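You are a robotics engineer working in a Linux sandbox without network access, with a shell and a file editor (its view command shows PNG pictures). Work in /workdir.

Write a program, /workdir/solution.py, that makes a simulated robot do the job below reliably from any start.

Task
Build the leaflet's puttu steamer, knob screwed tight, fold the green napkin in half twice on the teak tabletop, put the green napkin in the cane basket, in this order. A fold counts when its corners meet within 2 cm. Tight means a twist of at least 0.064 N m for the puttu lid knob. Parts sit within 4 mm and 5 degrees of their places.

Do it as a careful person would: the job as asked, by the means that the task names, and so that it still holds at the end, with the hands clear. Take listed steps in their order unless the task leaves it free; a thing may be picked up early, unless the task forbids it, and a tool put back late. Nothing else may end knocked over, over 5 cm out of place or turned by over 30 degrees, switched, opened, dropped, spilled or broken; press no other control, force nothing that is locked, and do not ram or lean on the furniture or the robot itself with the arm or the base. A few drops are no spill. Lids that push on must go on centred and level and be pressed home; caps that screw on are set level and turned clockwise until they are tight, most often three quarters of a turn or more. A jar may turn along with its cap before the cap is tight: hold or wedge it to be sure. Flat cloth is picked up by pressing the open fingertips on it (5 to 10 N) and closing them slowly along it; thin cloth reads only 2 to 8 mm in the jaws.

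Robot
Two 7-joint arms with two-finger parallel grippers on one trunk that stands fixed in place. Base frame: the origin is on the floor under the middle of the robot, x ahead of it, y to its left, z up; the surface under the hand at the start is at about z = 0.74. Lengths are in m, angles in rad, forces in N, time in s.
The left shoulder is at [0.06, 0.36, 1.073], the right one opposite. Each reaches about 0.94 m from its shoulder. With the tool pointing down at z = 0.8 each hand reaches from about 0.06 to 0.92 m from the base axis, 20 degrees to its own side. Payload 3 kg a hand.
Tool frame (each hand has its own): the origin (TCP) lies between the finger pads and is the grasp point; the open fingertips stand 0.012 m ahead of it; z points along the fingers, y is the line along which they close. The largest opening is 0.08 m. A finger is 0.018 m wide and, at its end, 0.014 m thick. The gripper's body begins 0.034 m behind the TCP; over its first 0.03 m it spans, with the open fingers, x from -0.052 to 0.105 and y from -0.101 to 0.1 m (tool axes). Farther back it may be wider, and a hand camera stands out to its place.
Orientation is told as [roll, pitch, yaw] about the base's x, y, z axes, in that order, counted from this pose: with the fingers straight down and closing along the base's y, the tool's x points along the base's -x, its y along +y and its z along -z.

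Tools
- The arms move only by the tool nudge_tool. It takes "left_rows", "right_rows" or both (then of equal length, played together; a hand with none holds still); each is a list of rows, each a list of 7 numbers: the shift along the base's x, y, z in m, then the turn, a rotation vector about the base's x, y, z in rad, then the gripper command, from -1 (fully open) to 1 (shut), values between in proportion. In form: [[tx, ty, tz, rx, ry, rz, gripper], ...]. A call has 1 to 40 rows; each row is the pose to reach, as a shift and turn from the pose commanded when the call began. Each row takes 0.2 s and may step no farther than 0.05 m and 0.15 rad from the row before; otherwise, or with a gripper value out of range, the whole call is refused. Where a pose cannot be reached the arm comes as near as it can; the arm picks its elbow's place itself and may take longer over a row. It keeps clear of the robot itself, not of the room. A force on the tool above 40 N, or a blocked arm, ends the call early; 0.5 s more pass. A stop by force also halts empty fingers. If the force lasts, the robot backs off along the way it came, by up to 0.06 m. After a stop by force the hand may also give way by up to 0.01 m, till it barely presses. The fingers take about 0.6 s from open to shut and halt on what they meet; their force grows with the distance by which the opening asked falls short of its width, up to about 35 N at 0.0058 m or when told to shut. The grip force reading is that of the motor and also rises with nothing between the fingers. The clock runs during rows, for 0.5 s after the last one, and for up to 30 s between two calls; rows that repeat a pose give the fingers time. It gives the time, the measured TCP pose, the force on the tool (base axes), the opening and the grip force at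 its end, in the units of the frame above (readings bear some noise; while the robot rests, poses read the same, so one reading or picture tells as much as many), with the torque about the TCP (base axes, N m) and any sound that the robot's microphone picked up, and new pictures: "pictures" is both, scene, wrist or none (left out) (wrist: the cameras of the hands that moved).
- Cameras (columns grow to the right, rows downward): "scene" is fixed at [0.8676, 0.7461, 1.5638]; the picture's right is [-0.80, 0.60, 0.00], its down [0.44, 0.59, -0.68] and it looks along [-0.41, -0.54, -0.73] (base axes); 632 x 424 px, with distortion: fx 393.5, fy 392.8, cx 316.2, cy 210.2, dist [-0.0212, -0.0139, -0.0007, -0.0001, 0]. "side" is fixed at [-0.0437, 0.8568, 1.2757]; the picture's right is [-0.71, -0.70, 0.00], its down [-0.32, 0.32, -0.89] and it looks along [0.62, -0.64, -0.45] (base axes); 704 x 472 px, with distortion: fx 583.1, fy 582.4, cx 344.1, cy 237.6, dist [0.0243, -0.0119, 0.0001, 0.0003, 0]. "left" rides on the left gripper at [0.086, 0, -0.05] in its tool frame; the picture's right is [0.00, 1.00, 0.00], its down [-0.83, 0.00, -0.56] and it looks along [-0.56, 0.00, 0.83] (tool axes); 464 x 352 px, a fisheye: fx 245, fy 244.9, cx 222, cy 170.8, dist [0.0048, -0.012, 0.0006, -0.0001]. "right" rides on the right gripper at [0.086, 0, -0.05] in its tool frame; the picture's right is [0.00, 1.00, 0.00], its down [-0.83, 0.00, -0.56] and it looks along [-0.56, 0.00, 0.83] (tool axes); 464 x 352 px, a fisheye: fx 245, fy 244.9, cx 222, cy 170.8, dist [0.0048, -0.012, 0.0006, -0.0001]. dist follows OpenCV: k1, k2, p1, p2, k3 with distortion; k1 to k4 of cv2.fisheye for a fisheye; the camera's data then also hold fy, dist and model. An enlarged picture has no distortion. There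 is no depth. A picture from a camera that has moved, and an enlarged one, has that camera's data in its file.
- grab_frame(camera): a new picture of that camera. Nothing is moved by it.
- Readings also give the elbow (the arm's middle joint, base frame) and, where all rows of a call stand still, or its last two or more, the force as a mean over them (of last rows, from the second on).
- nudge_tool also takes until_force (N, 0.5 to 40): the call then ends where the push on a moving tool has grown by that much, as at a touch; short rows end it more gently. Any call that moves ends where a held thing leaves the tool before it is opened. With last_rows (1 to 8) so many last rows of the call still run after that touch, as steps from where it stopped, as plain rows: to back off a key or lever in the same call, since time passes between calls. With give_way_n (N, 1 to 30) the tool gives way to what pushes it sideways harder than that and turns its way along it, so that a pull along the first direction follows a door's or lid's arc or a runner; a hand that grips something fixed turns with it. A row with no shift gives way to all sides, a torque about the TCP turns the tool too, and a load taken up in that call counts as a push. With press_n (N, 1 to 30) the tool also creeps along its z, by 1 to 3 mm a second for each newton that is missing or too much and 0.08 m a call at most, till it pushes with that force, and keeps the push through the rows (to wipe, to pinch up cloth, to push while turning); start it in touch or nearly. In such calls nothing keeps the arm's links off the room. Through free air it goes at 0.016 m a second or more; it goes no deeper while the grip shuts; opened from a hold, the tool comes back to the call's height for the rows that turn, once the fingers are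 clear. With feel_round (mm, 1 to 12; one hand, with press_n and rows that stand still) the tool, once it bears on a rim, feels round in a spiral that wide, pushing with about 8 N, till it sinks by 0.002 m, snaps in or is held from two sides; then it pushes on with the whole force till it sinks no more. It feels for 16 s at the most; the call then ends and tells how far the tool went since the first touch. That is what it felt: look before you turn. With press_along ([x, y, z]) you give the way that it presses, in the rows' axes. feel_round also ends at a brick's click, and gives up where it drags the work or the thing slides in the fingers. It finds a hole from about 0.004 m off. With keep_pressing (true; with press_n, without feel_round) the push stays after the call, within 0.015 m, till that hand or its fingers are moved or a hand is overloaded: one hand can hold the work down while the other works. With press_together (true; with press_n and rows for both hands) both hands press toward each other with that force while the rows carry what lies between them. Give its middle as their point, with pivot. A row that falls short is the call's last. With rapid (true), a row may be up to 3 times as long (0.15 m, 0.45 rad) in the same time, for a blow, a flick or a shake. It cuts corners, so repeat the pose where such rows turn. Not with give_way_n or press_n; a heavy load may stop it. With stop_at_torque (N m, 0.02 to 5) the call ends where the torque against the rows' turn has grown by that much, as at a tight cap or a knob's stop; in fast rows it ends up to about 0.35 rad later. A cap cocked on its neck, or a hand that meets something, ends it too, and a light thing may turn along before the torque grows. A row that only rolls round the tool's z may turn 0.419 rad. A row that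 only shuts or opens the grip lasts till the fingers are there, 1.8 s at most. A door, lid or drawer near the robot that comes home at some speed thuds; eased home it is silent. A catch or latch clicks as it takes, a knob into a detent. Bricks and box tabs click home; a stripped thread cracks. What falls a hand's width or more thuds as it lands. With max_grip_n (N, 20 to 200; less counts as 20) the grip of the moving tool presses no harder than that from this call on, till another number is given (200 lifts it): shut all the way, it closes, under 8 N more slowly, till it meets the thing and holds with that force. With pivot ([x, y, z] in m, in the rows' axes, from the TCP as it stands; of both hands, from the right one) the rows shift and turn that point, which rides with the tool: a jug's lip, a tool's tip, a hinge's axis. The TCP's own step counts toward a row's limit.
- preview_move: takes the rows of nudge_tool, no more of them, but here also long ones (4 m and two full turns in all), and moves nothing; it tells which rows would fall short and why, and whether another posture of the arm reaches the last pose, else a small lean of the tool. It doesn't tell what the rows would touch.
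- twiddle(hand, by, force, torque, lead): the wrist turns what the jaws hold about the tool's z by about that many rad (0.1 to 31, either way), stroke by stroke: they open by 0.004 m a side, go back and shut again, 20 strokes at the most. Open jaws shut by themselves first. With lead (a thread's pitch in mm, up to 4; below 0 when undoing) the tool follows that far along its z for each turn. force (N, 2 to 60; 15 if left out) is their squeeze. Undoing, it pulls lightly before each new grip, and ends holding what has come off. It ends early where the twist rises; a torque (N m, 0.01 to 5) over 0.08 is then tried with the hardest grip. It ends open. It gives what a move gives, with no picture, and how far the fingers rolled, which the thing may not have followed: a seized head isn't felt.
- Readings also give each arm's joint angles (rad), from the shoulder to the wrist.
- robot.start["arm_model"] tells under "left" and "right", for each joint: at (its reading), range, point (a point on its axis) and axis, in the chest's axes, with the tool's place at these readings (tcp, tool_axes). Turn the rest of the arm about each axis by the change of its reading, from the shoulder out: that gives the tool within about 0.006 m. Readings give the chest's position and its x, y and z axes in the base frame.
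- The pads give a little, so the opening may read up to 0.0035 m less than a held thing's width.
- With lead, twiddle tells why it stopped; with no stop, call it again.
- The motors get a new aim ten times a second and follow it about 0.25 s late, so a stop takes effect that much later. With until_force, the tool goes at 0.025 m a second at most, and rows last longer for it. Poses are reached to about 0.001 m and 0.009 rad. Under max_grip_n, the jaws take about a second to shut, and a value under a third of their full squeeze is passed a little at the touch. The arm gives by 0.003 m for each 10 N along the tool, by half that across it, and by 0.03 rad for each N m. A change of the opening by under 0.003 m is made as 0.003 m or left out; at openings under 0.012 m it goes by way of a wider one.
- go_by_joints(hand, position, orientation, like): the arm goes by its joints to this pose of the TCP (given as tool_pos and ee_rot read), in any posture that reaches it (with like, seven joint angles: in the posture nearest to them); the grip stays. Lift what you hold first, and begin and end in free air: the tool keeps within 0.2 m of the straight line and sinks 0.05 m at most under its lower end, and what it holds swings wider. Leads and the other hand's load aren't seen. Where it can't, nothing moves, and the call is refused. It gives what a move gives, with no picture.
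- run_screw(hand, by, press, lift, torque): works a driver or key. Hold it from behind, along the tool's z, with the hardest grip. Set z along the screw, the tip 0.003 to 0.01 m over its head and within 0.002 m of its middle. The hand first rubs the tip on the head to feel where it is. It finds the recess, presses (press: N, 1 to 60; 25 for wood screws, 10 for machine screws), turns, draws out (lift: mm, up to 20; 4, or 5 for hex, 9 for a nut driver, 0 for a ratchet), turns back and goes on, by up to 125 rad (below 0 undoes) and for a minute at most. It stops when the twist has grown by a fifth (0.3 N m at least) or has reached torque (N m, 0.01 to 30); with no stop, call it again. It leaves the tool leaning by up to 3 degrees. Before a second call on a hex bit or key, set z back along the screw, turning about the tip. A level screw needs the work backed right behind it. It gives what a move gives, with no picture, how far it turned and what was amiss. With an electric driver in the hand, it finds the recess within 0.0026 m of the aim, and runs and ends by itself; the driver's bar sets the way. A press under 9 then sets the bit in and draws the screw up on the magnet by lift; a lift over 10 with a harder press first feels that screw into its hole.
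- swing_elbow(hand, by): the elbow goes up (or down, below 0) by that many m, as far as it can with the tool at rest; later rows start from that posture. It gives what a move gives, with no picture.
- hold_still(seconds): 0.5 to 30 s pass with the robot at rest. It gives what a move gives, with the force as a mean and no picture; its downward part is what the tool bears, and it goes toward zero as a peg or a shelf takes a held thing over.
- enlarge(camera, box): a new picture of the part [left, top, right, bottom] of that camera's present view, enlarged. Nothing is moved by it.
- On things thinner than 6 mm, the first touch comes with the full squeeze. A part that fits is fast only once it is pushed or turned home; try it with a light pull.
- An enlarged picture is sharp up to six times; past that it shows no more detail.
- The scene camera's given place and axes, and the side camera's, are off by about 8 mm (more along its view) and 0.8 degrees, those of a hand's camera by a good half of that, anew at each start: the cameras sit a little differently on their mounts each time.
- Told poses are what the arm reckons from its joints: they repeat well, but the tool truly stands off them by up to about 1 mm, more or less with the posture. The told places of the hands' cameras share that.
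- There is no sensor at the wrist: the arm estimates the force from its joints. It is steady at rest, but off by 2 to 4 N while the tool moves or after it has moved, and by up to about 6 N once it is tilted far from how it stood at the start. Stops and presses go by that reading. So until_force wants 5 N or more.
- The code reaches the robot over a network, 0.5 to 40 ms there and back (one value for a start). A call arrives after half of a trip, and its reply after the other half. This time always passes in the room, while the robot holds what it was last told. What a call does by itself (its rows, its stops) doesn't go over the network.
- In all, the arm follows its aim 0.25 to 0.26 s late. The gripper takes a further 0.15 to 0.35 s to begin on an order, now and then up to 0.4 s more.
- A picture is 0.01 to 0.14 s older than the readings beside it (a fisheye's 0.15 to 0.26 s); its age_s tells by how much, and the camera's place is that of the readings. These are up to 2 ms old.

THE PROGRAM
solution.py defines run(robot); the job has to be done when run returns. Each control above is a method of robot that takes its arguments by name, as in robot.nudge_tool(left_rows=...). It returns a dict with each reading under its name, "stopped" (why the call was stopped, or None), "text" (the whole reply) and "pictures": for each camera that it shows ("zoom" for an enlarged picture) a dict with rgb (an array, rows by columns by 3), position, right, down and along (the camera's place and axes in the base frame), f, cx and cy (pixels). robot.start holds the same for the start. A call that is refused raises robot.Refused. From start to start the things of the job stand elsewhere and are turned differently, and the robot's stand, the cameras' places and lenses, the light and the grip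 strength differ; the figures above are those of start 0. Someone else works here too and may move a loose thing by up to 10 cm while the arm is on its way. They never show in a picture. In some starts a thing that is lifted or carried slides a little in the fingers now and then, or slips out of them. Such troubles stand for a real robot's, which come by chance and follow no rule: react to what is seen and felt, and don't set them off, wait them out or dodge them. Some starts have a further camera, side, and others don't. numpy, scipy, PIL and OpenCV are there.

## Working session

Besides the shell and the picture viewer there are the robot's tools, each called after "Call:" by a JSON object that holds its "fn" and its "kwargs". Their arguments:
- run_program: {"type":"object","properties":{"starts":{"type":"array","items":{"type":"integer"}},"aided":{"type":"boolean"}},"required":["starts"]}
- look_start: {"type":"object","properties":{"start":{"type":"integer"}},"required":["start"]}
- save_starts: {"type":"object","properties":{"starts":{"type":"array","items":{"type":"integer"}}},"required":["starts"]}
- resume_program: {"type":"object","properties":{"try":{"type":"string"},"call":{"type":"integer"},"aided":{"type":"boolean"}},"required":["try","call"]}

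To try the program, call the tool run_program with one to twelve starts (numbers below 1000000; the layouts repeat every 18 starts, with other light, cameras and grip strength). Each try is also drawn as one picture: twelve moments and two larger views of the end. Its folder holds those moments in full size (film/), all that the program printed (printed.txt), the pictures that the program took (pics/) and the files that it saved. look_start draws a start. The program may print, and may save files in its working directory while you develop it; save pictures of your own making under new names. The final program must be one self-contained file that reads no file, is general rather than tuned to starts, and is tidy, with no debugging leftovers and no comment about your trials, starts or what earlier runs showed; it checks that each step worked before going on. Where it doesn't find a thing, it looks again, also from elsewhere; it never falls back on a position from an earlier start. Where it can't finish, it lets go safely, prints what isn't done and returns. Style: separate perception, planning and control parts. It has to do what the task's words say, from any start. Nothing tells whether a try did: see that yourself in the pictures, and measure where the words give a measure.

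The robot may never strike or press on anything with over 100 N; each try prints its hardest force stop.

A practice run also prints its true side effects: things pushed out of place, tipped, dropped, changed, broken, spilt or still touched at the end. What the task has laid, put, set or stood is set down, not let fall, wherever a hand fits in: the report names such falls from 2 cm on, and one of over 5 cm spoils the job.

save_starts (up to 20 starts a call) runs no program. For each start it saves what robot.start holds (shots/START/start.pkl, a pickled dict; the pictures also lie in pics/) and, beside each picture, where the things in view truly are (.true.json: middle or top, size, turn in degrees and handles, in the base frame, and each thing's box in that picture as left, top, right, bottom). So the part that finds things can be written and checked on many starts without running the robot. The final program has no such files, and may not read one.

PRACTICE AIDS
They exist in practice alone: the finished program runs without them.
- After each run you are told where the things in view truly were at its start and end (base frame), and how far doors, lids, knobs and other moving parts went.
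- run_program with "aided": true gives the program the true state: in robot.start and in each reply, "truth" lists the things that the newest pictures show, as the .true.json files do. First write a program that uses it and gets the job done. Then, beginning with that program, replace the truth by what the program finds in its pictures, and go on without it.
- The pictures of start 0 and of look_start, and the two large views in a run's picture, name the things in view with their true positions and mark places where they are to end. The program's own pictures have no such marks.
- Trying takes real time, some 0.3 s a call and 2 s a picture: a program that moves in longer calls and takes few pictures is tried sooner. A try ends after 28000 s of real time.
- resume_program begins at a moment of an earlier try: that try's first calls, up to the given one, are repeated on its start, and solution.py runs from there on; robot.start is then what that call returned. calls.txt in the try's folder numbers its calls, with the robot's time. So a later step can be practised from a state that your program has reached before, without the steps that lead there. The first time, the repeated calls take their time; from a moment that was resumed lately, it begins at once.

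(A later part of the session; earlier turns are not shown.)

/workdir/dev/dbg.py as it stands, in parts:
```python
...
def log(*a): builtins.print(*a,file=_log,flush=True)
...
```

Call:
{"fn": "run_program", "kwargs": {"starts": [138,198,199,201,203,204,206,207,208,211,213,214], "aided": true}}

```text
start 138: the program ran to its end; ended at 1553 s after 847 calls; force stops 5, the hardest at 40 N; side effects: none; picture: runs/064_start138/film.png
truly, at the start (base frame, m): puttu pot middle [0.471, 0.278, 0.799], turned 174.0 degrees; steam nozzle middle [0.28, 0.29, 0.772], turned -165.0 degrees; sieve disc middle [0.613, 0.263, 0.761], turned -156.0 degrees; puttu cup lid middle [0.592, 0.365, 0.77], turned -89.0 degrees; puttu cup middle [0.4, 0.495, 0.781], turned -113.0 degrees; puttu lid knob middle [0.264, 0.491, 0.754], turned 38.0 degrees; green napkin middle [0.526, 0.031, 0.764], its own corners [[0.553, 0.036, 0.741], [0.48, 0.116, 0.745], [0.478, 0.102, 0.751], [0.563, -0.119, 0.741]], 23% lying open; teak tabletop top [0.635, 0.053, 0.74], turned -90.0 degrees; cane basket top [0.431, -0.327, 0.745], turned -90.0 degrees; yellow prep board middle [0.445, 0.402, 0.745], turned -90.0 degrees; puttu steamer leaflet middle [0.805, 0.445, 0.873], turned -81.0 degrees
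truly, at the end (base frame, m): puttu pot middle [0.512, 0.733, 0.789], turned -127.0 degrees; steam nozzle middle [0.511, 0.732, 0.853], turned 43.0 degrees; sieve disc middle [0.512, 0.733, 0.894], turned 98.0 degrees; puttu cup lid middle [0.51, 0.731, 0.933], turned -9.0 degrees; puttu cup middle [0.506, 0.756, 0.888], turned 103.0 degrees; puttu lid knob middle [0.51, 0.731, 0.953], turned 156.0 degrees; green napkin middle [0.557, 0.045, 0.746], its own corners [[0.6, -0.179, 0.744], [0.401, 0.014, 0.741], [0.535, 0.079, 0.741], [0.773, 0.109, 0.759]], 75% lying open; teak tabletop top [0.635, 0.053, 0.74], turned -90.0 degrees; cane basket top [0.431, -0.327, 0.745], turned -90.0 degrees; cane basket middle [0.431, -0.327, 0.757], turned -90.0 degrees; yellow prep board middle [0.445, 0.402, 0.745], turned -90.0 degrees
Building the steamer: a hand did not get to its place (stopped in row 3 (left hand): the held thing left the tool; the commanded pose is now the measured one).
Building the steamer: the nozzle is not in the fingers.
Building the steamer: a hand did not get to its place (stopped in row 1 (left hand): the held thing left the tool; the commanded pose is now the measured one).
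Building the steamer: a hand did not get to its place (stopped in row 4 (left hand): the held thing left the tool; the commanded pose is now the measured one).
Fold 2 is not neat and has to be made again.
Fold 1 is not neat and has to be made again.
Fold 2 is not neat and has to be made again.
Fold 1 is not neat and has to be made again.

start 198: the program ran to its end; ended at 1585 s after 876 calls; force stops 1, the hardest at 40 N; side effects: none; picture: runs/064_start198/film.png
truly, at the start (base frame, m): puttu pot middle [0.541, 0.308, 0.799], turned -25.0 degrees; steam nozzle middle [0.374, 0.277, 0.772], turned 92.0 degrees; sieve disc middle [0.659, 0.395, 0.764], turned 101.0 degrees; puttu cup lid middle [0.563, 0.477, 0.77], turned -167.0 degrees; puttu cup middle [0.405, 0.494, 0.781], turned 59.0 degrees; puttu lid knob middle [0.397, 0.352, 0.759], turned -100.0 degrees; green napkin middle [0.493, -0.021, 0.764], its own corners [[0.524, -0.028, 0.741], [0.47, 0.065, 0.741], [0.427, 0.028, 0.757], [0.575, -0.16, 0.754]], 18% lying open; teak tabletop top [0.685, 0.003, 0.74], turned -90.0 degrees; cane basket top [0.485, -0.307, 0.745], turned -97.0 degrees; yellow prep board middle [0.497, 0.361, 0.745], turned -88.0 degrees; cane basket middle [0.485, -0.307, 0.757], turned -97.0 degrees
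truly, at the end (base frame, m): puttu pot middle [0.546, 0.69, 0.789], turned 14.0 degrees; steam nozzle middle [0.545, 0.689, 0.853], turned 92.0 degrees; sieve disc middle [0.544, 0.689, 0.894], turned 100.0 degrees; puttu cup lid middle [0.563, 0.477, 0.77], turned -167.0 degrees; puttu cup middle [0.557, 0.71, 0.888], turned 60.0 degrees; puttu lid knob middle [0.397, 0.352, 0.759], turned -100.0 degrees; green napkin middle [0.394, 0.062, 0.749], its own corners [[0.363, 0.144, 0.74], [0.414, 0.161, 0.743], [0.592, 0.042, 0.747], [0.347, -0.138, 0.741]], 42% lying open; teak tabletop top [0.685, 0.003, 0.74], turned -90.0 degrees; cane basket top [0.491, -0.306, 0.745], turned -94.0 degrees; cane basket middle [0.491, -0.306, 0.757], turned -94.0 degrees; yellow prep board middle [0.497, 0.361, 0.745], turned -88.0 degrees
Building the steamer: the hand has no room to take the lid.
Building the steamer: the hand has no room to take the lid.
Building the steamer: the hand has no room to take the lid.
Building the steamer: the hand has no room to take the lid.
Building the steamer: the hand has no room to take the lid.
Building the steamer: the hand has no room to take the lid.
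Building the steamer: the hand has no room to take the lid.
Building the steamer: the hand has no room to take the lid.
Building the steamer: the hand has no room to take the lid.
Building the steamer: the hand has no room to take the lid.
Building the steamer: the hand has no room to take the lid.
Fold 2 is not neat and has to be made again.
Fold 1 is not neat and has to be made again.
Fold 2 is not neat and has to be made again.
Fold 1 is not neat and has to be made again.

start 199: the program ran to its end; ended at 837 s after 459 calls; force stops 0; side effects: none; picture: runs/064_start199/film.png
truly, at the start (base frame, m): puttu pot middle [0.554, 0.43, 0.799], turned -33.0 degrees; steam nozzle middle [0.418, 0.459, 0.772], turned 89.0 degrees; sieve disc middle [0.722, 0.517, 0.761], turned 92.0 degrees; puttu cup lid middle [0.609, 0.65, 0.77], turned -153.0 degrees; puttu cup middle [0.465, 0.614, 0.781], turned 179.0 degrees; puttu lid knob middle [0.409, 0.549, 0.759], turned 89.0 degrees; green napkin middle [0.588, 0.264, 0.764], its own corners [[0.602, 0.251, 0.742], [0.609, 0.36, 0.741], [0.546, 0.337, 0.743], [0.598, 0.12, 0.747]], 18% lying open; teak tabletop top [0.735, 0.203, 0.74], turned -90.0 degrees; cane basket top [0.511, -0.164, 0.745], turned -77.0 degrees; cane basket middle [0.511, -0.164, 0.757], turned -77.0 degrees; yellow prep board middle [0.544, 0.538, 0.745], turned -91.0 degrees
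truly, at the end (base frame, m): puttu pot middle [0.439, 0.828, 0.789], turned -18.0 degrees; steam nozzle middle [0.441, 0.828, 0.853], turned 62.0 degrees; sieve disc middle [0.44, 0.827, 0.894], turned 79.0 degrees; puttu cup lid middle [0.439, 0.827, 0.933], turned 154.0 degrees; puttu cup middle [0.419, 0.839, 0.888], turned 153.0 degrees; puttu lid knob middle [0.439, 0.827, 0.953], turned -68.0 degrees; green napkin middle [0.509, -0.165, 0.75], its own corners [[0.446, -0.266, 0.758], [0.468, -0.27, 0.746], [0.44, -0.266, 0.746], [0.448, -0.267, 0.756]], 25% lying open; teak tabletop top [0.735, 0.203, 0.74], turned -90.0 degrees; cane basket top [0.511, -0.164, 0.745], turned -77.0 degrees; cane basket middle [0.511, -0.164, 0.757], turned -77.0 degrees; yellow prep board middle [0.544, 0.538, 0.745], turned -91.0 degrees

start 201: the program ran to its end; ended at 1335 s after 655 calls; force stops 2, the hardest at 40 N; side effects: none; picture: runs/064_start201/film.png
truly, at the start (base frame, m): puttu pot middle [0.482, 0.342, 0.799], turned -89.0 degrees; steam nozzle middle [0.348, 0.291, 0.772], turned -76.0 degrees; sieve disc middle [0.622, 0.361, 0.764], turned 5.0 degrees; puttu cup lid middle [0.543, 0.541, 0.768], turned 137.0 degrees; puttu cup middle [0.367, 0.497, 0.781], turned 173.0 degrees; puttu lid knob middle [0.387, 0.388, 0.759], turned 102.0 degrees; green napkin middle [0.569, 0.015, 0.762], its own corners [[0.592, 0.004, 0.741], [0.597, 0.109, 0.741], [0.552, 0.096, 0.742], [0.497, -0.102, 0.741]], 22% lying open; teak tabletop top [0.685, 0.053, 0.74], turned -90.0 degrees; cane basket top [0.53, -0.283, 0.745], turned -83.0 degrees; yellow prep board middle [0.481, 0.402, 0.745], turned -89.0 degrees; cane basket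 middle [0.53, -0.283, 0.757], turned -83.0 degrees
truly, at the end (base frame, m): puttu pot middle [0.393, 0.732, 0.789], turned -44.0 degrees; steam nozzle middle [0.393, 0.734, 0.853], turned -120.0 degrees; sieve disc middle [0.393, 0.733, 0.894], turned -23.0 degrees; puttu cup lid middle [0.394, 0.733, 0.933], turned 56.0 degrees; puttu cup middle [0.372, 0.746, 0.888], turned 149.0 degrees; puttu lid knob middle [0.394, 0.733, 0.953], turned 142.0 degrees; green napkin middle [0.486, 0.074, 0.744], its own corners [[0.733, 0.153, 0.741], [0.41, 0.195, 0.757], [0.31, -0.089, 0.741], [0.393, 0.196, 0.741]], 46% lying open; teak tabletop top [0.685, 0.053, 0.74], turned -90.0 degrees; cane basket top [0.53, -0.284, 0.745], turned -83.0 degrees; yellow prep board middle [0.481, 0.403, 0.745], turned -89.0 degrees; cane basket middle [0.53, -0.284, 0.757], turned -83.0 degrees
Handling the napkin: the napkin slipped out of the fingers.
Handling the napkin: the hands could not follow their way.

start 203: the program ran to its end; ended at 1648 s after 865 calls; force stops 2, the hardest at 40 N; side effects: none; picture: runs/064_start203/film.png
truly, at the start (base frame, m): puttu pot middle [0.574, 0.43, 0.799], turned 26.0 degrees; steam nozzle middle [0.416, 0.428, 0.772], turned 41.0 degrees; sieve disc middle [0.715, 0.513, 0.764], turned -10.0 degrees; puttu cup lid middle [0.68, 0.638, 0.77], turned -54.0 degrees; puttu cup middle [0.506, 0.624, 0.781], turned 25.0 degrees; puttu lid knob middle [0.445, 0.526, 0.759], turned 91.0 degrees; green napkin middle [0.624, 0.117, 0.765], its own corners [[0.627, 0.113, 0.741], [0.631, 0.212, 0.741], [0.575, 0.182, 0.768], [0.641, -0.019, 0.797]], 18% lying open; teak tabletop top [0.785, 0.153, 0.74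], turned -90.0 degrees; cane basket top [0.651, -0.132, 0.745], turned -107.0 degrees; yellow prep board middle [0.58, 0.518, 0.745], turned -89.0 degrees; cane basket middle [0.651, -0.132, 0.757], turned -107.0 degrees
truly, at the end (base frame, m): puttu pot middle [0.489, 0.808, 0.789], turned 18.0 degrees; steam nozzle middle [0.491, 0.808, 0.853], turned -121.0 degrees; sieve disc middle [0.491, 0.808, 0.894], turned -166.0 degrees; puttu cup lid middle [0.49, 0.807, 0.933], turned 26.0 degrees; puttu cup middle [0.471, 0.792, 0.888], turned -141.0 degrees; puttu lid knob middle [0.49, 0.807, 0.953], turned -143.0 degrees; green napkin middle [0.544, 0.336, 0.754], its own corners [[0.576, 0.349, 0.76], [0.534, 0.283, 0.76], [0.471, 0.284, 0.768], [0.68, 0.311, 0.741]], 25% lying open; teak tabletop top [0.785, 0.153, 0.74], turned -90.0 degrees; cane basket top [0.635, -0.169, 0.745], turned -93.0 degrees; yellow prep board middle [0.58, 0.518, 0.745], turned -89.0 degrees
Building the steamer: a hand did not get to its place (stopped in row 2 (left hand): the held thing left the tool; the commanded pose is now the measured one).
Building the steamer: the cup is not in the fingers.
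Handling the napkin: a layer stayed on the table.
Fold 2 is not neat and has to be made again.
Fold 1 is not neat and has to be made again.
Handling the napkin: the hands have no room to put the napkin in the basket.
Handling the napkin: a pinch came up empty.

start 204: the program ran to its end; ended at 974 s after 533 calls; force stops 1, the hardest at 46 N; side effects: none; picture: runs/064_start204/film.png
truly, at the start (base frame, m): puttu pot middle [0.529, 0.282, 0.799], turned 168.0 degrees; steam nozzle middle [0.344, 0.236, 0.772], turned 179.0 degrees; sieve disc middle [0.642, 0.3, 0.764], turned 45.0 degrees; puttu cup lid middle [0.604, 0.462, 0.77], turned 48.0 degrees; puttu cup middle [0.43, 0.474, 0.781], turned -150.0 degrees; puttu lid knob middle [0.367, 0.347, 0.759], turned -88.0 degrees; green napkin middle [0.537, -0.061, 0.766], its own corners [[0.569, -0.069, 0.74], [0.563, 0.037, 0.741], [0.505, 0.015, 0.749], [0.549, -0.2, 0.756]], 22% lying open; teak tabletop top [0.685, 0.003, 0.74], turned -90.0 degrees; cane basket top [0.482, -0.298, 0.745], turned -86.0 degrees; yellow prep board middle [0.484, 0.35, 0.745], turned -93.0 degrees; cane basket middle [0.482, -0.298, 0.757], turned -86.0 degrees; puttu steamer leaflet middle [0.913, 0.323, 0.873], turned -79.0 degrees
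truly, at the end (base frame, m): puttu pot middle [0.56, 0.677, 0.789], turned 177.0 degrees; steam nozzle middle [0.56, 0.678, 0.853], turned 128.0 degrees; sieve disc middle [0.56, 0.677, 0.894], turned 10.0 degrees; puttu cup lid middle [0.561, 0.678, 0.933], turned -3.0 degrees; puttu cup middle [0.574, 0.699, 0.888], turned 55.0 degrees; puttu lid knob middle [0.561, 0.678, 0.953], turned -94.0 degrees; green napkin middle [0.483, -0.294, 0.749], its own corners [[0.442, -0.389, 0.746], [0.413, -0.39, 0.753], [0.405, -0.384, 0.752], [0.406, -0.377, 0.75]], 25% lying open; teak tabletop top [0.685, 0.003, 0.74], turned -90.0 degrees; cane basket top [0.484, -0.298, 0.745], turned -87.0 degrees; cane basket middle [0.484, -0.298, 0.757], turned -87.0 degrees; yellow prep board middle [0.484, 0.35, 0.745], turned -93.0 degrees
Building the steamer: the cup is not in the fingers.
Handling the napkin: a hand did not get to its place (stopped in row 3 (right hand): the force on the tool passed its limit at 46 N (the readings are from after the stop); the commanded pose is now the measured one).

start 206: the program ran to its end; ended at 1047 s after 604 calls; force stops 1, the hardest at 40 N; side effects: none; picture: runs/064_start206/film.png
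truly, at the start (base frame, m): puttu pot middle [0.539, 0.408, 0.799], turned 170.0 degrees; steam nozzle middle [0.406, 0.358, 0.77], turned -66.0 degrees; sieve disc middle [0.698, 0.37, 0.764], turned -85.0 degrees; puttu cup lid middle [0.602, 0.603, 0.77], turned 164.0 degrees; puttu cup middle [0.448, 0.68, 0.764], turned 42.0 degrees; puttu lid knob middle [0.757, 0.571, 0.749], turned 129.0 degrees; green napkin middle [0.622, 0.183, 0.762], its own corners [[0.646, 0.171, 0.741], [0.645, 0.279, 0.741], [0.575, 0.255, 0.759], [0.611, 0.043, 0.741]], 21% lying open; teak tabletop top [0.735, 0.153, 0.74], turned -90.0 degrees; cane basket top [0.519, -0.169, 0.745], turned -86.0 degrees; cane basket middle [0.519, -0.169, 0.757], turned -86.0 degrees; yellow prep board middle [0.535, 0.496, 0.745], turned -91.0 degrees
truly, at the end (base frame, m): puttu pot middle [0.588, 0.767, 0.789], turned 176.0 degrees; steam nozzle middle [0.587, 0.766, 0.853], turned -93.0 degrees; sieve disc middle [0.586, 0.766, 0.894], turned -172.0 degrees; puttu cup lid middle [0.586, 0.766, 0.933], turned -121.0 degrees; puttu cup middle [0.605, 0.75, 0.888], turned -42.0 degrees; puttu lid knob middle [0.586, 0.766, 0.953], turned 30.0 degrees; green napkin middle [0.522, -0.16, 0.752], its own corners [[0.448, -0.245, 0.753], [0.508, -0.267, 0.746], [0.471, -0.257, 0.746], [0.452, -0.257, 0.75]], 21% lying open; teak tabletop top [0.735, 0.153, 0.74], turned -90.0 degrees; cane basket top [0.519, -0.169, 0.745], turned -86.0 degrees; yellow prep board middle [0.535, 0.496, 0.745], turned -91.0 degrees; cane basket middle [0.519, -0.169, 0.757], turned -86.0 degrees
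Building the steamer: the knob is not in the fingers.

start 207: the program ran to its end; ended at 810 s after 450 calls; force stops 0; side effects: none; picture: runs/064_start207/film.png
truly, at the start (base frame, m): puttu pot middle [0.572, 0.367, 0.799], turned 49.0 degrees; steam nozzle middle [0.427, 0.366, 0.772], turned 94.0 degrees; sieve disc middle [0.71, 0.441, 0.764], turned 108.0 degrees; puttu cup lid middle [0.626, 0.565, 0.77], turned -162.0 degrees; puttu cup middle [0.486, 0.523, 0.781], turned -176.0 degrees; puttu lid knob middle [0.378, 0.434, 0.759], turned -135.0 degrees; green napkin middle [0.516, 0.07, 0.76], its own corners [[0.542, 0.069, 0.741], [0.519, 0.167, 0.741], [0.463, 0.122, 0.759], [0.549, -0.071, 0.741]], 21% lying open; teak tabletop top [0.735, 0.103, 0.74], turned -90.0 degrees; cane basket top [0.532, -0.24, 0.745], turned -88.0 degrees; cane basket middle [0.532, -0.24, 0.757], turned -88.0 degrees; yellow prep board middle [0.546, 0.455, 0.745], turned -86.0 degrees
truly, at the end (base frame, m): puttu pot middle [0.442, 0.786, 0.789], turned 93.0 degrees; steam nozzle middle [0.443, 0.785, 0.853], turned 47.0 degrees; sieve disc middle [0.443, 0.785, 0.894], turned 59.0 degrees; puttu cup lid middle [0.442, 0.785, 0.933], turned 146.0 degrees; puttu cup middle [0.428, 0.804, 0.888], turned 128.0 degrees; puttu lid knob middle [0.442, 0.785, 0.953], turned -24.0 degrees; green napkin middle [0.534, -0.247, 0.751], its own corners [[0.516, -0.154, 0.746], [0.487, -0.153, 0.746], [0.445, -0.168, 0.751], [0.455, -0.165, 0.759]], 23% lying open; teak tabletop top [0.735, 0.103, 0.74], turned -90.0 degrees; cane basket top [0.532, -0.24, 0.745], turned -88.0 degrees; yellow prep board middle [0.546, 0.455, 0.745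], turned -86.0 degrees; cane basket middle [0.532, -0.24, 0.757], turned -88.0 degrees

start 208: the program ran to its end; ended at 804 s after 438 calls; force stops 0; side effects: none; picture: runs/064_start208/film.png
truly, at the start (base frame, m): puttu pot middle [0.513, 0.425, 0.797], turned 69.0 degrees; steam nozzle middle [0.353, 0.476, 0.772], turned 92.0 degrees; sieve disc middle [0.64, 0.482, 0.764], turned 108.0 degrees; puttu cup lid middle [0.557, 0.639, 0.77], turned 67.0 degrees; puttu cup middle [0.414, 0.642, 0.781], turned -179.0 degrees; puttu lid knob middle [0.36, 0.577, 0.759], turned 91.0 degrees; green napkin middle [0.558, 0.179, 0.764], its own corners [[0.585, 0.186, 0.74], [0.536, 0.279, 0.741], [0.504, 0.239, 0.763], [0.581, 0.06, 0.749]], 18% lying open; teak tabletop top [0.685, 0.203, 0.74], turned -90.0 degrees; cane basket top [0.444, -0.136, 0.745], turned -98.0 degrees; cane basket middle [0.444, -0.136, 0.757], turned -98.0 degrees; yellow prep board middle [0.495, 0.568, 0.745], turned -89.0 degrees
truly, at the end (base frame, m): puttu pot middle [0.392, 0.85, 0.789], turned 92.0 degrees; steam nozzle middle [0.392, 0.849, 0.853], turned -28.0 degrees; sieve disc middle [0.392, 0.849, 0.894], turned -8.0 degrees; puttu cup lid middle [0.391, 0.849, 0.933], turned 152.0 degrees; puttu cup middle [0.402, 0.871, 0.888], turned 65.0 degrees; puttu lid knob middle [0.391, 0.849, 0.953], turned -50.0 degrees; green napkin middle [0.446, -0.137, 0.75], its own corners [[0.465, -0.048, 0.746], [0.422, -0.044, 0.746], [0.368, -0.056, 0.746], [0.363, -0.056, 0.757]], 25% lying open; teak tabletop top [0.685, 0.203, 0.74], turned -90.0 degrees; cane basket top [0.441, -0.133, 0.745], turned -98.0 degrees; yellow prep board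 middle [0.495, 0.568, 0.745], turned -89.0 degrees; cane basket middle [0.441, -0.133, 0.757], turned -98.0 degrees
Building the steamer: the nozzle is not in the fingers.

start 211: the program ran to its end; ended at 992 s after 529 calls; force stops 0; side effects: none; picture: runs/064_start211/film.png
truly, at the start (base frame, m): puttu pot middle [0.502, 0.342, 0.799], turned 16.0 degrees; steam nozzle middle [0.346, 0.318, 0.772], turned -47.0 degrees; sieve disc middle [0.624, 0.39, 0.764], turned -156.0 degrees; puttu cup lid middle [0.618, 0.549, 0.77], turned -38.0 degrees; puttu cup middle [0.325, 0.561, 0.781], turned 98.0 degrees; puttu lid knob middle [0.395, 0.593, 0.752], turned 5.0 degrees; green napkin middle [0.551, 0.118, 0.766], its own corners [[0.583, 0.115, 0.741], [0.551, 0.223, 0.741], [0.504, 0.175, 0.768], [0.573, -0.034, 0.746]], 19% lying open; teak tabletop top [0.685, 0.103, 0.74], turned -90.0 degrees; cane basket top [0.469, -0.217, 0.745], turned -103.0 degrees; cane basket middle [0.469, -0.217, 0.757], turned -103.0 degrees; yellow prep board middle [0.496, 0.442, 0.745], turned -88.0 degrees
truly, at the end (base frame, m): puttu pot middle [0.511, 0.772, 0.789], turned 47.0 degrees; steam nozzle middle [0.511, 0.773, 0.853], turned -101.0 degrees; sieve disc middle [0.511, 0.772, 0.894], turned 165.0 degrees; puttu cup lid middle [0.512, 0.774, 0.933], turned -94.0 degrees; puttu cup middle [0.521, 0.796, 0.888], turned 66.0 degrees; puttu lid knob middle [0.512, 0.774, 0.953], turned -175.0 degrees; green napkin middle [0.467, -0.206, 0.752], its own corners [[0.463, -0.114, 0.749], [0.468, -0.121, 0.746], [0.388, -0.11, 0.757], [0.421, -0.11, 0.758]], 23% lying open; teak tabletop top [0.685, 0.103, 0.74], turned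 -90.0 degrees; cane basket top [0.467, -0.214, 0.745], turned -102.0 degrees; yellow prep board middle [0.496, 0.442, 0.745], turned -88.0 degrees; cane basket middle [0.467, -0.214, 0.757], turned -102.0 degrees

start 213: the program ran to its end; ended at 898 s after 518 calls; force stops 0; side effects: none; picture: runs/064_start213/film.png
truly, at the start (base frame, m): puttu pot middle [0.472, 0.388, 0.799], turned 10.0 degrees; steam nozzle middle [0.31, 0.431, 0.772], turned -10.0 degrees; sieve disc middle [0.597, 0.575, 0.764], turned 146.0 degrees; puttu cup lid middle [0.499, 0.592, 0.77], turned 10.0 degrees; puttu cup middle [0.282, 0.604, 0.781], turned 26.0 degrees; puttu lid knob middle [0.519, 0.509, 0.759], turned 87.0 degrees; green napkin middle [0.551, 0.16, 0.759], its own corners [[0.571, 0.157, 0.741], [0.549, 0.264, 0.741], [0.489, 0.208, 0.754], [0.574, 0.016, 0.741]], 23% lying open; teak tabletop top [0.635, 0.153, 0.74], turned -90.0 degrees; cane basket top [0.441, -0.157, 0.745], turned -58.0 degrees; yellow prep board middle [0.445, 0.507, 0.745], turned -80.0 degrees; cane basket middle [0.441, -0.157, 0.757], turned -58.0 degrees
truly, at the end (base frame, m): puttu pot middle [0.42, 0.836, 0.789], turned 10.0 degrees; steam nozzle middle [0.42, 0.837, 0.853], turned -121.0 degrees; sieve disc middle [0.421, 0.836, 0.894], turned 32.0 degrees; puttu cup lid middle [0.42, 0.837, 0.933], turned 108.0 degrees; puttu cup middle [0.429, 0.814, 0.888], turned -68.0 degrees; puttu lid knob middle [0.42, 0.837, 0.953], turned 155.0 degrees; green napkin middle [0.438, -0.147, 0.749], its own corners [[0.445, -0.25, 0.746], [0.411, -0.255, 0.753], [0.393, -0.259, 0.754], [0.405, -0.268, 0.747]], 27% lying open; teak tabletop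 top [0.635, 0.153, 0.74], turned -90.0 degrees; cane basket top [0.441, -0.157, 0.745], turned -58.0 degrees; yellow prep board middle [0.445, 0.507, 0.745], turned -80.0 degrees; cane basket middle [0.441, -0.157, 0.757], turned -58.0 degrees
Building the steamer: the nozzle is not in the fingers.

start 214: the program ran to its end; ended at 921 s after 520 calls; force stops 2, the hardest at 40 N; side effects: none; picture: runs/064_start214/film.png
truly, at the start (base frame, m): puttu pot middle [0.469, 0.363, 0.799], turned 178.0 degrees; steam nozzle middle [0.337, 0.349, 0.772], turned -133.0 degrees; sieve disc middle [0.649, 0.443, 0.764], turned 110.0 degrees; puttu cup lid middle [0.576, 0.571, 0.77], turned 149.0 degrees; puttu cup middle [0.404, 0.566, 0.781], turned -74.0 degrees; puttu lid knob middle [0.32, 0.468, 0.759], turned -145.0 degrees; green napkin middle [0.502, 0.124, 0.765], its own corners [[0.527, 0.111, 0.741], [0.502, 0.224, 0.741], [0.442, 0.183, 0.774], [0.534, -0.045, 0.743]], 21% lying open; teak tabletop top [0.685, 0.103, 0.74], turned -90.0 degrees; cane basket top [0.502, -0.266, 0.745], turned -87.0 degrees; yellow prep board middle [0.489, 0.456, 0.745], turned -87.0 degrees
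truly, at the end (base frame, m): puttu pot middle [0.51, 0.787, 0.789], turned -152.0 degrees; steam nozzle middle [0.511, 0.788, 0.853], turned 178.0 degrees; sieve disc middle [0.51, 0.787, 0.894], turned 76.0 degrees; puttu cup lid middle [0.51, 0.787, 0.933], turned 93.0 degrees; puttu cup middle [0.492, 0.771, 0.888], turned -139.0 degrees; puttu lid knob middle [0.51, 0.787, 0.953], turned 38.0 degrees; green napkin middle [0.494, -0.262, 0.752], its own corners [[0.417, -0.17, 0.754], [0.405, -0.174, 0.746], [0.44, -0.181, 0.746], [0.516, -0.181, 0.746]], 23% lying open; teak tabletop top [0.685, 0.103, 0.74], turned -90.0 degrees; cane basket top [0.501, -0.265, 0.745], turned -87.0 degrees; cane basket middle [0.501, -0.265, 0.757], turned -87.0 degrees; yellow prep board middle [0.489, 0.456, 0.745], turned -87.0 degrees
Handling the napkin: a layer stayed on the table.
```

```bash
cd /workdir && cp -r src tmp/src_064 && cat > dev/vc.sh <<'E'
#!/bin/bash
# dev/vc.sh RUN starts... : compact cloth log
r=$1; shift
for s in "$@"; do echo "== $s"; awk '/^LOOK n01/{p=1} p' runs/${r}_start$s/log.txt | grep -vE "taut|^mount|changed by as much|^end" | sed -E 's/ real [0-9]*//; s/nudge_tool//; s/ t=[0-9.]*//; s/ #[0-9]+ t[0-9]+$//; s/ run [0-9.]+//; s/ rake 0.00//; s/span //; s/  lr$//; s/stopped in row [0-9]+ \((.)[a-z]* hand\): the force on the tool passed its limit.*/40N\1/; s/(.)[a-z]* hand out of reach.*: the arm ([a-z ]*).*/OOR\1 \2/; s/, /,/g; s/LOOK //; s/sheet //; s/PLAN //; s/ open 0.040//; s/covered /cv/; s/PRINT /!/; s/pinch \[(.*)\] z.*/w\1/; s/0\.00([0-9])/\1./g' | awk '{ if ($1 ~ /^n[0-9][0-9]$/) printf "\n%s", $0; else {$1=$1; printf " | %s", $0}}' | cut -c1-230; echo; done
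E
chmod +x dev/vc.sh; dev/vc.sh 064 199 204 206 207 208 211 213 214
```

```text
== 199

n01 0.17 f0 0 [221,161]  | thruP 0.157 -12>-8 [431,114] | w4.5,2.1 | #276 OOR is stretched
n02 0.51 f0 0 [310,276]  | thru 0.245 -139>180 [68,156] | w2.6,1.7
n03 0.63 f0 0 [346,306]  | hemF 0.202 122>180 [68,236] rake -0.25 | w5.6,4.3 | brush 0.059
n04 0.88 f0 1 [353,351] 0:s5/d5/z7 1:s5/d1/z0 2:s56/d106/z0 3:s39/d80/z3 hems [27,4,3,15] | STROKE llll
n05 0.89 f0 1 [351,351] 0:s5/d6/z7 1:s3/d0/z0 2:s48/d91/z0 3:s4/d7/z12 hems [4,4,6,39] | hemPF 0.252 -5>0 [372,196] rake -0.25 | w1.7,1.9 | brush 0.059
n06 0.95 f0 1 [357,353] 0:s6/d3/z0 1:s5/d1/z0 2:s5/d0/z0 3:s9/d6/z0 hems [3,5,4,3] | fold 0.320 94>82 [230,255] | w2.6,4.1
n07 0.46 f1 1 [360,171] d [7,9,345,348,354,357] z [0,0,1,0] | turn 0.129 -8>-8 [78,216] (0.0,0.15) lr | w4.8,4.9 | cv0.00 | cv0.00 | brush 0.060
n08 0.23 f2 1 [182,177] d [6,9,13,14,14,17] z [13,0,0,13] | IRON ('l',95)
n09 0.23 f2 1 [181,176] d [3,9,11,13,15,17] z [11,0,0,11] | stow 0. 84>104 [158,-107] l | w9.2
n10 0.24 f2 1 [184,176] d [3,14,16,21,21,27] z [17,5,5,16] | IRON ('l',95)
n11 0.24 f2 1 [185,176] d [3,13,13,23,25,28] z [17,5,5,15] | STOWED [3,13,13,23,25,28]

== 204

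n01 0.23 f0 0 [247,169]  | thru 0.164 -167>180 [143,36] | #356 40Nr | w0.0499,0.0499 | !Handling the napkin: a hand did not get to its place (40Nr
n02 0.24 f0 0 [246,179]  | thruP 0.150 -4>7 [431,58] | w4.2,1.8
n03 0.47 f0 0 [411,230]  | hem 0.163 132>180 [143,36] | w3.8,1.3
n04 0.61 f0 0 [347,310]  | hemF 0.218 -156>172 [129,78] rake -0.25 | w1.9,1.9 | brush 0.032 open 0.024
n05 0.91 f0 1 [356,352] 0:s5/d10/z14 1:s13/d9/z0 2:s14/d12/z0 3:s6/d13/z11 hems [12,6,4,3] | STROKE rl
n06 0.91 f0 1 [355,353] 0:s8/d13/z14 1:s5/d4/z0 2:s5/d1/z0 3:s13/d21/z11 hems [2,5,14,3] | fold 0.315 85>82 [260,95] | w2.2,4.3
n07 0.47 f1 1 [355,181] d [2,29,333,335,349,350] z [2,0,1,26] | turn 0.140 -7>-11 [118,53] (0.15,0.0) lr | w4.5,4.5 | cv0.00 | cv0.00 | brush 0.059
n08 0.24 f2 1 [184,182] d [16,25,30,35,37,50] z [0,20,20,21] | IRON ('l',95)
n09 0.24 f2 1 [187,180] d [10,12,20,31,39,43] z [-22,7,4,2] | stow 0. 69>94 [192,-236] r | w4.2
n10 0.25 f2 1 [186,183] d [8,10,16,28,37,38] z [5,14,13,11] | IRON ('r',95)
n11 0.25 f2 1 [186,182] d [7,10,15,30,38,38] z [5,12,11,9] | STOWED [7,10,15,30,38,38]

== 206

n01 0.21 f0 0 [260,158]  | thruP 0.193 -24>0 [402,152] | w4.,2.2
n02 0.73 f0 0 [335,324]  | hemPF 0.204 -12>-8 [386,170] rake -0.25 | w1.4,3.2 | brush 0.059
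n03 0.93 f0 1 [358,350] 0:s8/d12/z7 1:s25/d46/z0 2:s2/d1/z4 3:s12/d18/z11 hems [4,5,2,2] | STROKE ll
n04 0.94 f0 1 [358,352] 0:s8/d13/z7 1:s24/d45/z0 2:s3/d1/z4 3:s6/d10/z12 hems [3,5,2,2] | hemPF 0.254 -5>0 [402,152] rake -0.25 | #490 40Nl | w2.2,2.9 | brush 0.060
n05 0.96 f0 1 [357,353] 0:s8/d7/z0 1:s19/d33/z19 2:s5/d1/z0 3:s8/d6/z0 hems [3,5,2,2] | STROKE l
n06 0.96 f0 1 [357,353] 0:s8/d8/z0 1:s4/d10/z16 2:s4/d0/z0 3:s8/d5/z0 hems [2,6,3,2] | fold 0.320 90>82 [230,271] | w2.5,2.5
n07 0.47 f1 1 [361,181] d [7,29,334,337,352,355] z [4,0,0,2] | turn 0.130 -8>-8 [79,228] (0.0,0.3) lr | w0.0108,2.5 | cv0.00 | cv0.00 | brush 0.059
n08 0.24 f2 1 [186,180] d [12,17,20,28,31,39] z [8,-1,0,1] | IRON ('l',95)
n09 0.24 f2 1 [189,179] d [12,14,20,31,35,41] z [9,-1,0,2] | stow 0. 79>94 [176,-110] l | w4.7
n10 0.21 f2 1 [183,162] d [13,20,26,38,57,63] z [12,5,5,10] | IRON ('l',95)
n11 0.21 f2 1 [181,164] d [13,19,27,38,57,64] z [12,5,5,9] | STOWED [13,19,27,38,57,64]

== 207

n01 0.22 f0 0 [216,194]  | thruP 0.215 20>0 [372,74] | w1.5,2.2
n02 0.48 f0 0 [437,243]  | thru 0.266 148>180 [83,94] | w2.8,3.7
n03 0.93 f0 1 [354,350] 0:s10/d10/z3 1:s12/d10/z0 2:s3/d2/z0 3:s5/d7/z5 hems [2,1,1,13] | STROKE llll
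n04 0.94 f0 1 [356,352] 0:s6/d4/z2 1:s14/d19/z0 2:s4/d2/z0 3:s6/d8/z5 hems [5,2,2,14] | fold 0.318 -89>-83 [230,55] | w2.2,2.2
n05 0.48 f1 1 [364,184] d [4,15,349,352,354,357] z [0,11,1,0] | turn 0.140 9>8 [78,92] (0.0,0.3) lr | w5.,5. | cv0.00 | cv0.00 | brush 0.060
n06 0.26 f2 1 [188,185] d [4,11,11,14,17,23] z [0,7,9,16] | IRON ('l',95)
n07 0.26 f2 1 [193,184] d [4,9,11,14,17,22] z [0,5,8,14] | stow 0. -81>-88 [194,-302] r | w7.7
n08 0.22 f2 1 [192,172] d [16,32,34,42,62,73] z [5,5,10,20] | IRON ('l',95)
n09 0.22 f2 1 [190,172] d [13,29,37,45,63,73] z [5,5,10,18] | STOWED [13,29,37,45,63,73]

== 208

n01 0.18 f0 0 [208,168]  | thruP 0.161 8>-8 [431,122] | w3.9,6.2
n02 0.40 f0 0 [326,249]  | hem 0.174 118>150 [195,228] | w3.9,4.4
n03 0.69 f0 0 [354,321]  | hemPF 0.236 68>0 [373,224] rake -0.25 | w4.4,4.8 | brush 0.052 open 0.024
n04 0.94 f0 1 [353,352] 0:s6/d4/z0 1:s4/d1/z0 2:s9/d13/z15 3:s9/d15/z16 hems [12,3,3,2] | STROKE -
n05 0.94 f0 1 [354,351] 0:s5/d4/z0 1:s4/d1/z0 2:s10/d14/z15 3:s9/d16/z16 hems [13,4,3,1] | fold 0.320 -91>-98 [225,125] | w2.3,2.3
n06 0.49 f1 1 [357,183] d [5,26,337,338,352,352] z [1,2,10,-1] | turn 0.142 -8>-7 [91,200] (0.0,0.15) lr | w2.3,2.1 | cv0.00 | cv0.00 | brush 0.060
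n07 0.26 f2 1 [188,184] d [7,19,20,23,24,29] z [0,1,0,13] | IRON ('r',95)
n08 0.26 f2 1 [187,182] d [7,15,21,24,25,25] z [0,1,0,12] | stow 0. -104>-98 [147,-195] l | w5.3
n09 0.24 f2 1 [187,186] d [12,42,55,61,96,102] z [5,5,5,16] | IRON ('l',95)
n10 0.24 f2 1 [188,184] d [12,43,55,61,97,103] z [5,5,5,16] | STOWED [12,43,55,61,97,103]

== 211

n01 0.19 f0 0 [237,165]  | thruP 0.180 5>-15 [397,36] | w4.,4.3
n02 0.34 f0 0 [371,214]  | hemPF 0.219 -50>-15 [397,56] rake -0.25 | w1.7,3.3 | brush 0.059
n03 0.46 f0 0 [335,302]  | hemP 0.188 -22>-15 [397,16] | w2.,2.6
n04 0.45 f0 0 [339,289]  | hemPF 0.239 68>-8 [386,57] rake -0.25 | w2.,2. | brush 0.059
n05 0.74 f0 0 [356,305]  | hemF 0.253 74>165 [103,142] rake -0.25 | w3.3,3.6 | brush 0.060
n06 0.94 f0 1 [358,352] 0:s16/d22/z5 1:s7/d12/z15 2:s5/d2/z0 3:s13/d15/z0 hems [2,9,3,2] | STROKE ll
n07 0.94 f0 1 [360,352] 0:s9/d14/z5 1:s7/d12/z15 2:s5/d2/z0 3:s9/d8/z0 hems [2,9,3,2] | fold 0.317 -107>-105 [229,42] | w2.3,2.3
n08 0.48 f1 1 [363,180] d [12,18,344,346,351,352] z [8,0,-1,5] | turn 0.132 -15>-13 [105,137] (0.0,0.15) lr | w2.3,4.3 | cv0.00 | cv0.00 | brush 0.059
n09 0.27 f2 1 [199,188] d [13,14,14,15,17,23] z [0,0,11,16] | IRON ('r',95)
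n10 0.27 f2 1 [198,196] d [12,12,19,20,21,21] z [0,-1,10,17] | stow 0. -101>-102 [167,-276] l | w2.3
n11 0.22 f2 1 [180,178] d [11,35,37,43,70,76] z [8,5,19,21] | IRON ('l',95)
n12 0.23 f2 1 [182,182] d [9,33,43,50,76,81] z [8,5,16,17] | STOWED [9,33,43,50,76,81]

== 213

n01 0.24 f0 0 [259,170]  | thru 0.219 -164>142 [192,326] | w8.3,1.8
n02 0.60 f0 0 [354,278]  | hemF 0.255 102>135 [222,342] rake -0.25 | w3.4,3.9 | brush 0.059
n03 0.93 f0 1 [357,353] 0:s7/d8/z4 1:s5/d4/z0 2:s3/d1/z0 3:s5/d7/z12 hems [1,4,7,1] | hemP 0.246 -45>0 [432,204] | w4.4,4.4
n04 0.93 f0 1 [355,353] 0:s5/d7/z4 1:s8/d7/z0 2:s9/d9/z0 3:s4/d6/z13 hems [2,12,5,5] | STROKE l
n05 0.93 f0 1 [356,352] 0:s5/d7/z3 1:s8/d7/z0 2:s8/d4/z0 3:s5/d6/z13 hems [1,11,4,5] | fold 0.318 91>82 [305,263] | w2.1,2.3
n06 0.48 f1 1 [357,181] d [6,16,349,351,351,354] z [0,0,0,15] | turn 0.141 -7>-7 [156,225] (0.0,0.15) lr | w4.9,3.4 | cv0.00 | cv0.00 | brush 0.060
n07 0.25 f2 1 [184,182] d [7,11,12,13,16,17] z [0,14,12,6] | IRON ('l',95)
n08 0.25 f2 1 [183,182] d [6,7,8,10,10,13] z [0,11,8,4] | stow 0. 84>122 [168,-107] l | w7.3
n09 0.26 f2 1 [191,191] d [16,17,19,35,44,53] z [5,12,13,6] | IRON ('l',95)
n10 0.26 f2 1 [192,191] d [16,17,18,35,44,53] z [5,12,13,6] | STOWED [16,17,18,35,44,53]

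== 214

n01 0.20 f0 0 [260,151]  | thruP 0.212 2>0 [373,62] | w2.4,3.
n02 0.46 f0 0 [330,291]  | hemPF 0.204 -51>7 [386,104] rake -0.25 | w4.6,1.9 | brush 0.059
n03 0.76 f0 0 [357,296]  | hemF 0.254 87>180 [83,102] rake -0.25 | w3.5,1.9 | brush 0.058
n04 0.95 f0 1 [360,353] 0:s4/d2/z0 1:s16/d20/z8 2:s2/d4/z7 3:s5/d6/z4 hems [2,2,5,3] | STROKE l
n05 0.95 f0 1 [359,354] 0:s4/d2/z0 1:s8/d10/z9 2:s1/d5/z7 3:s6/d5/z4 hems [2,2,7,2] | fold 0.317 -93>-98 [240,-57] | #408 40Nl | #412 40Nl | w2.2,2.2
n06 0.49 f1 1 [359,182] d [11,25,340,343,347,351] z [0,10,6,0] | turn 0.135 -7>-9 [110,34] (0.15,0.0) lr | w8.4,5.7 | cv0.44 | cv0.00 | !Handling the napkin: a layer stayed on the table.
n07 0.48 f1 1 [351,184] d [14,26,331,339,342,350] z [0,6,6,0] | turn 0.140 -12>-9 [111,31] (0.15,0.0) lr | w4.3,5.4 | cv0.00 | cv0.00 | brush 0.061
n08 0.26 f2 1 [192,187] d [14,15,19,21,23,25] z [12,2,0,0] | IRON ('l',95)
n09 0.26 f2 1 [194,186] d [11,17,21,23,23,24] z [9,0,0,0] | stow 0. -109>-86 [215,-326] r | w7.8
n10 0.22 f2 1 [183,174] d [12,18,26,79,89,105] z [11,5,5,5] | IRON ('l',95)
n11 0.23 f2 1 [182,180] d [15,27,36,76,100,111] z [13,5,5,5] | STOWED [15,27,36,76,100,111]
```

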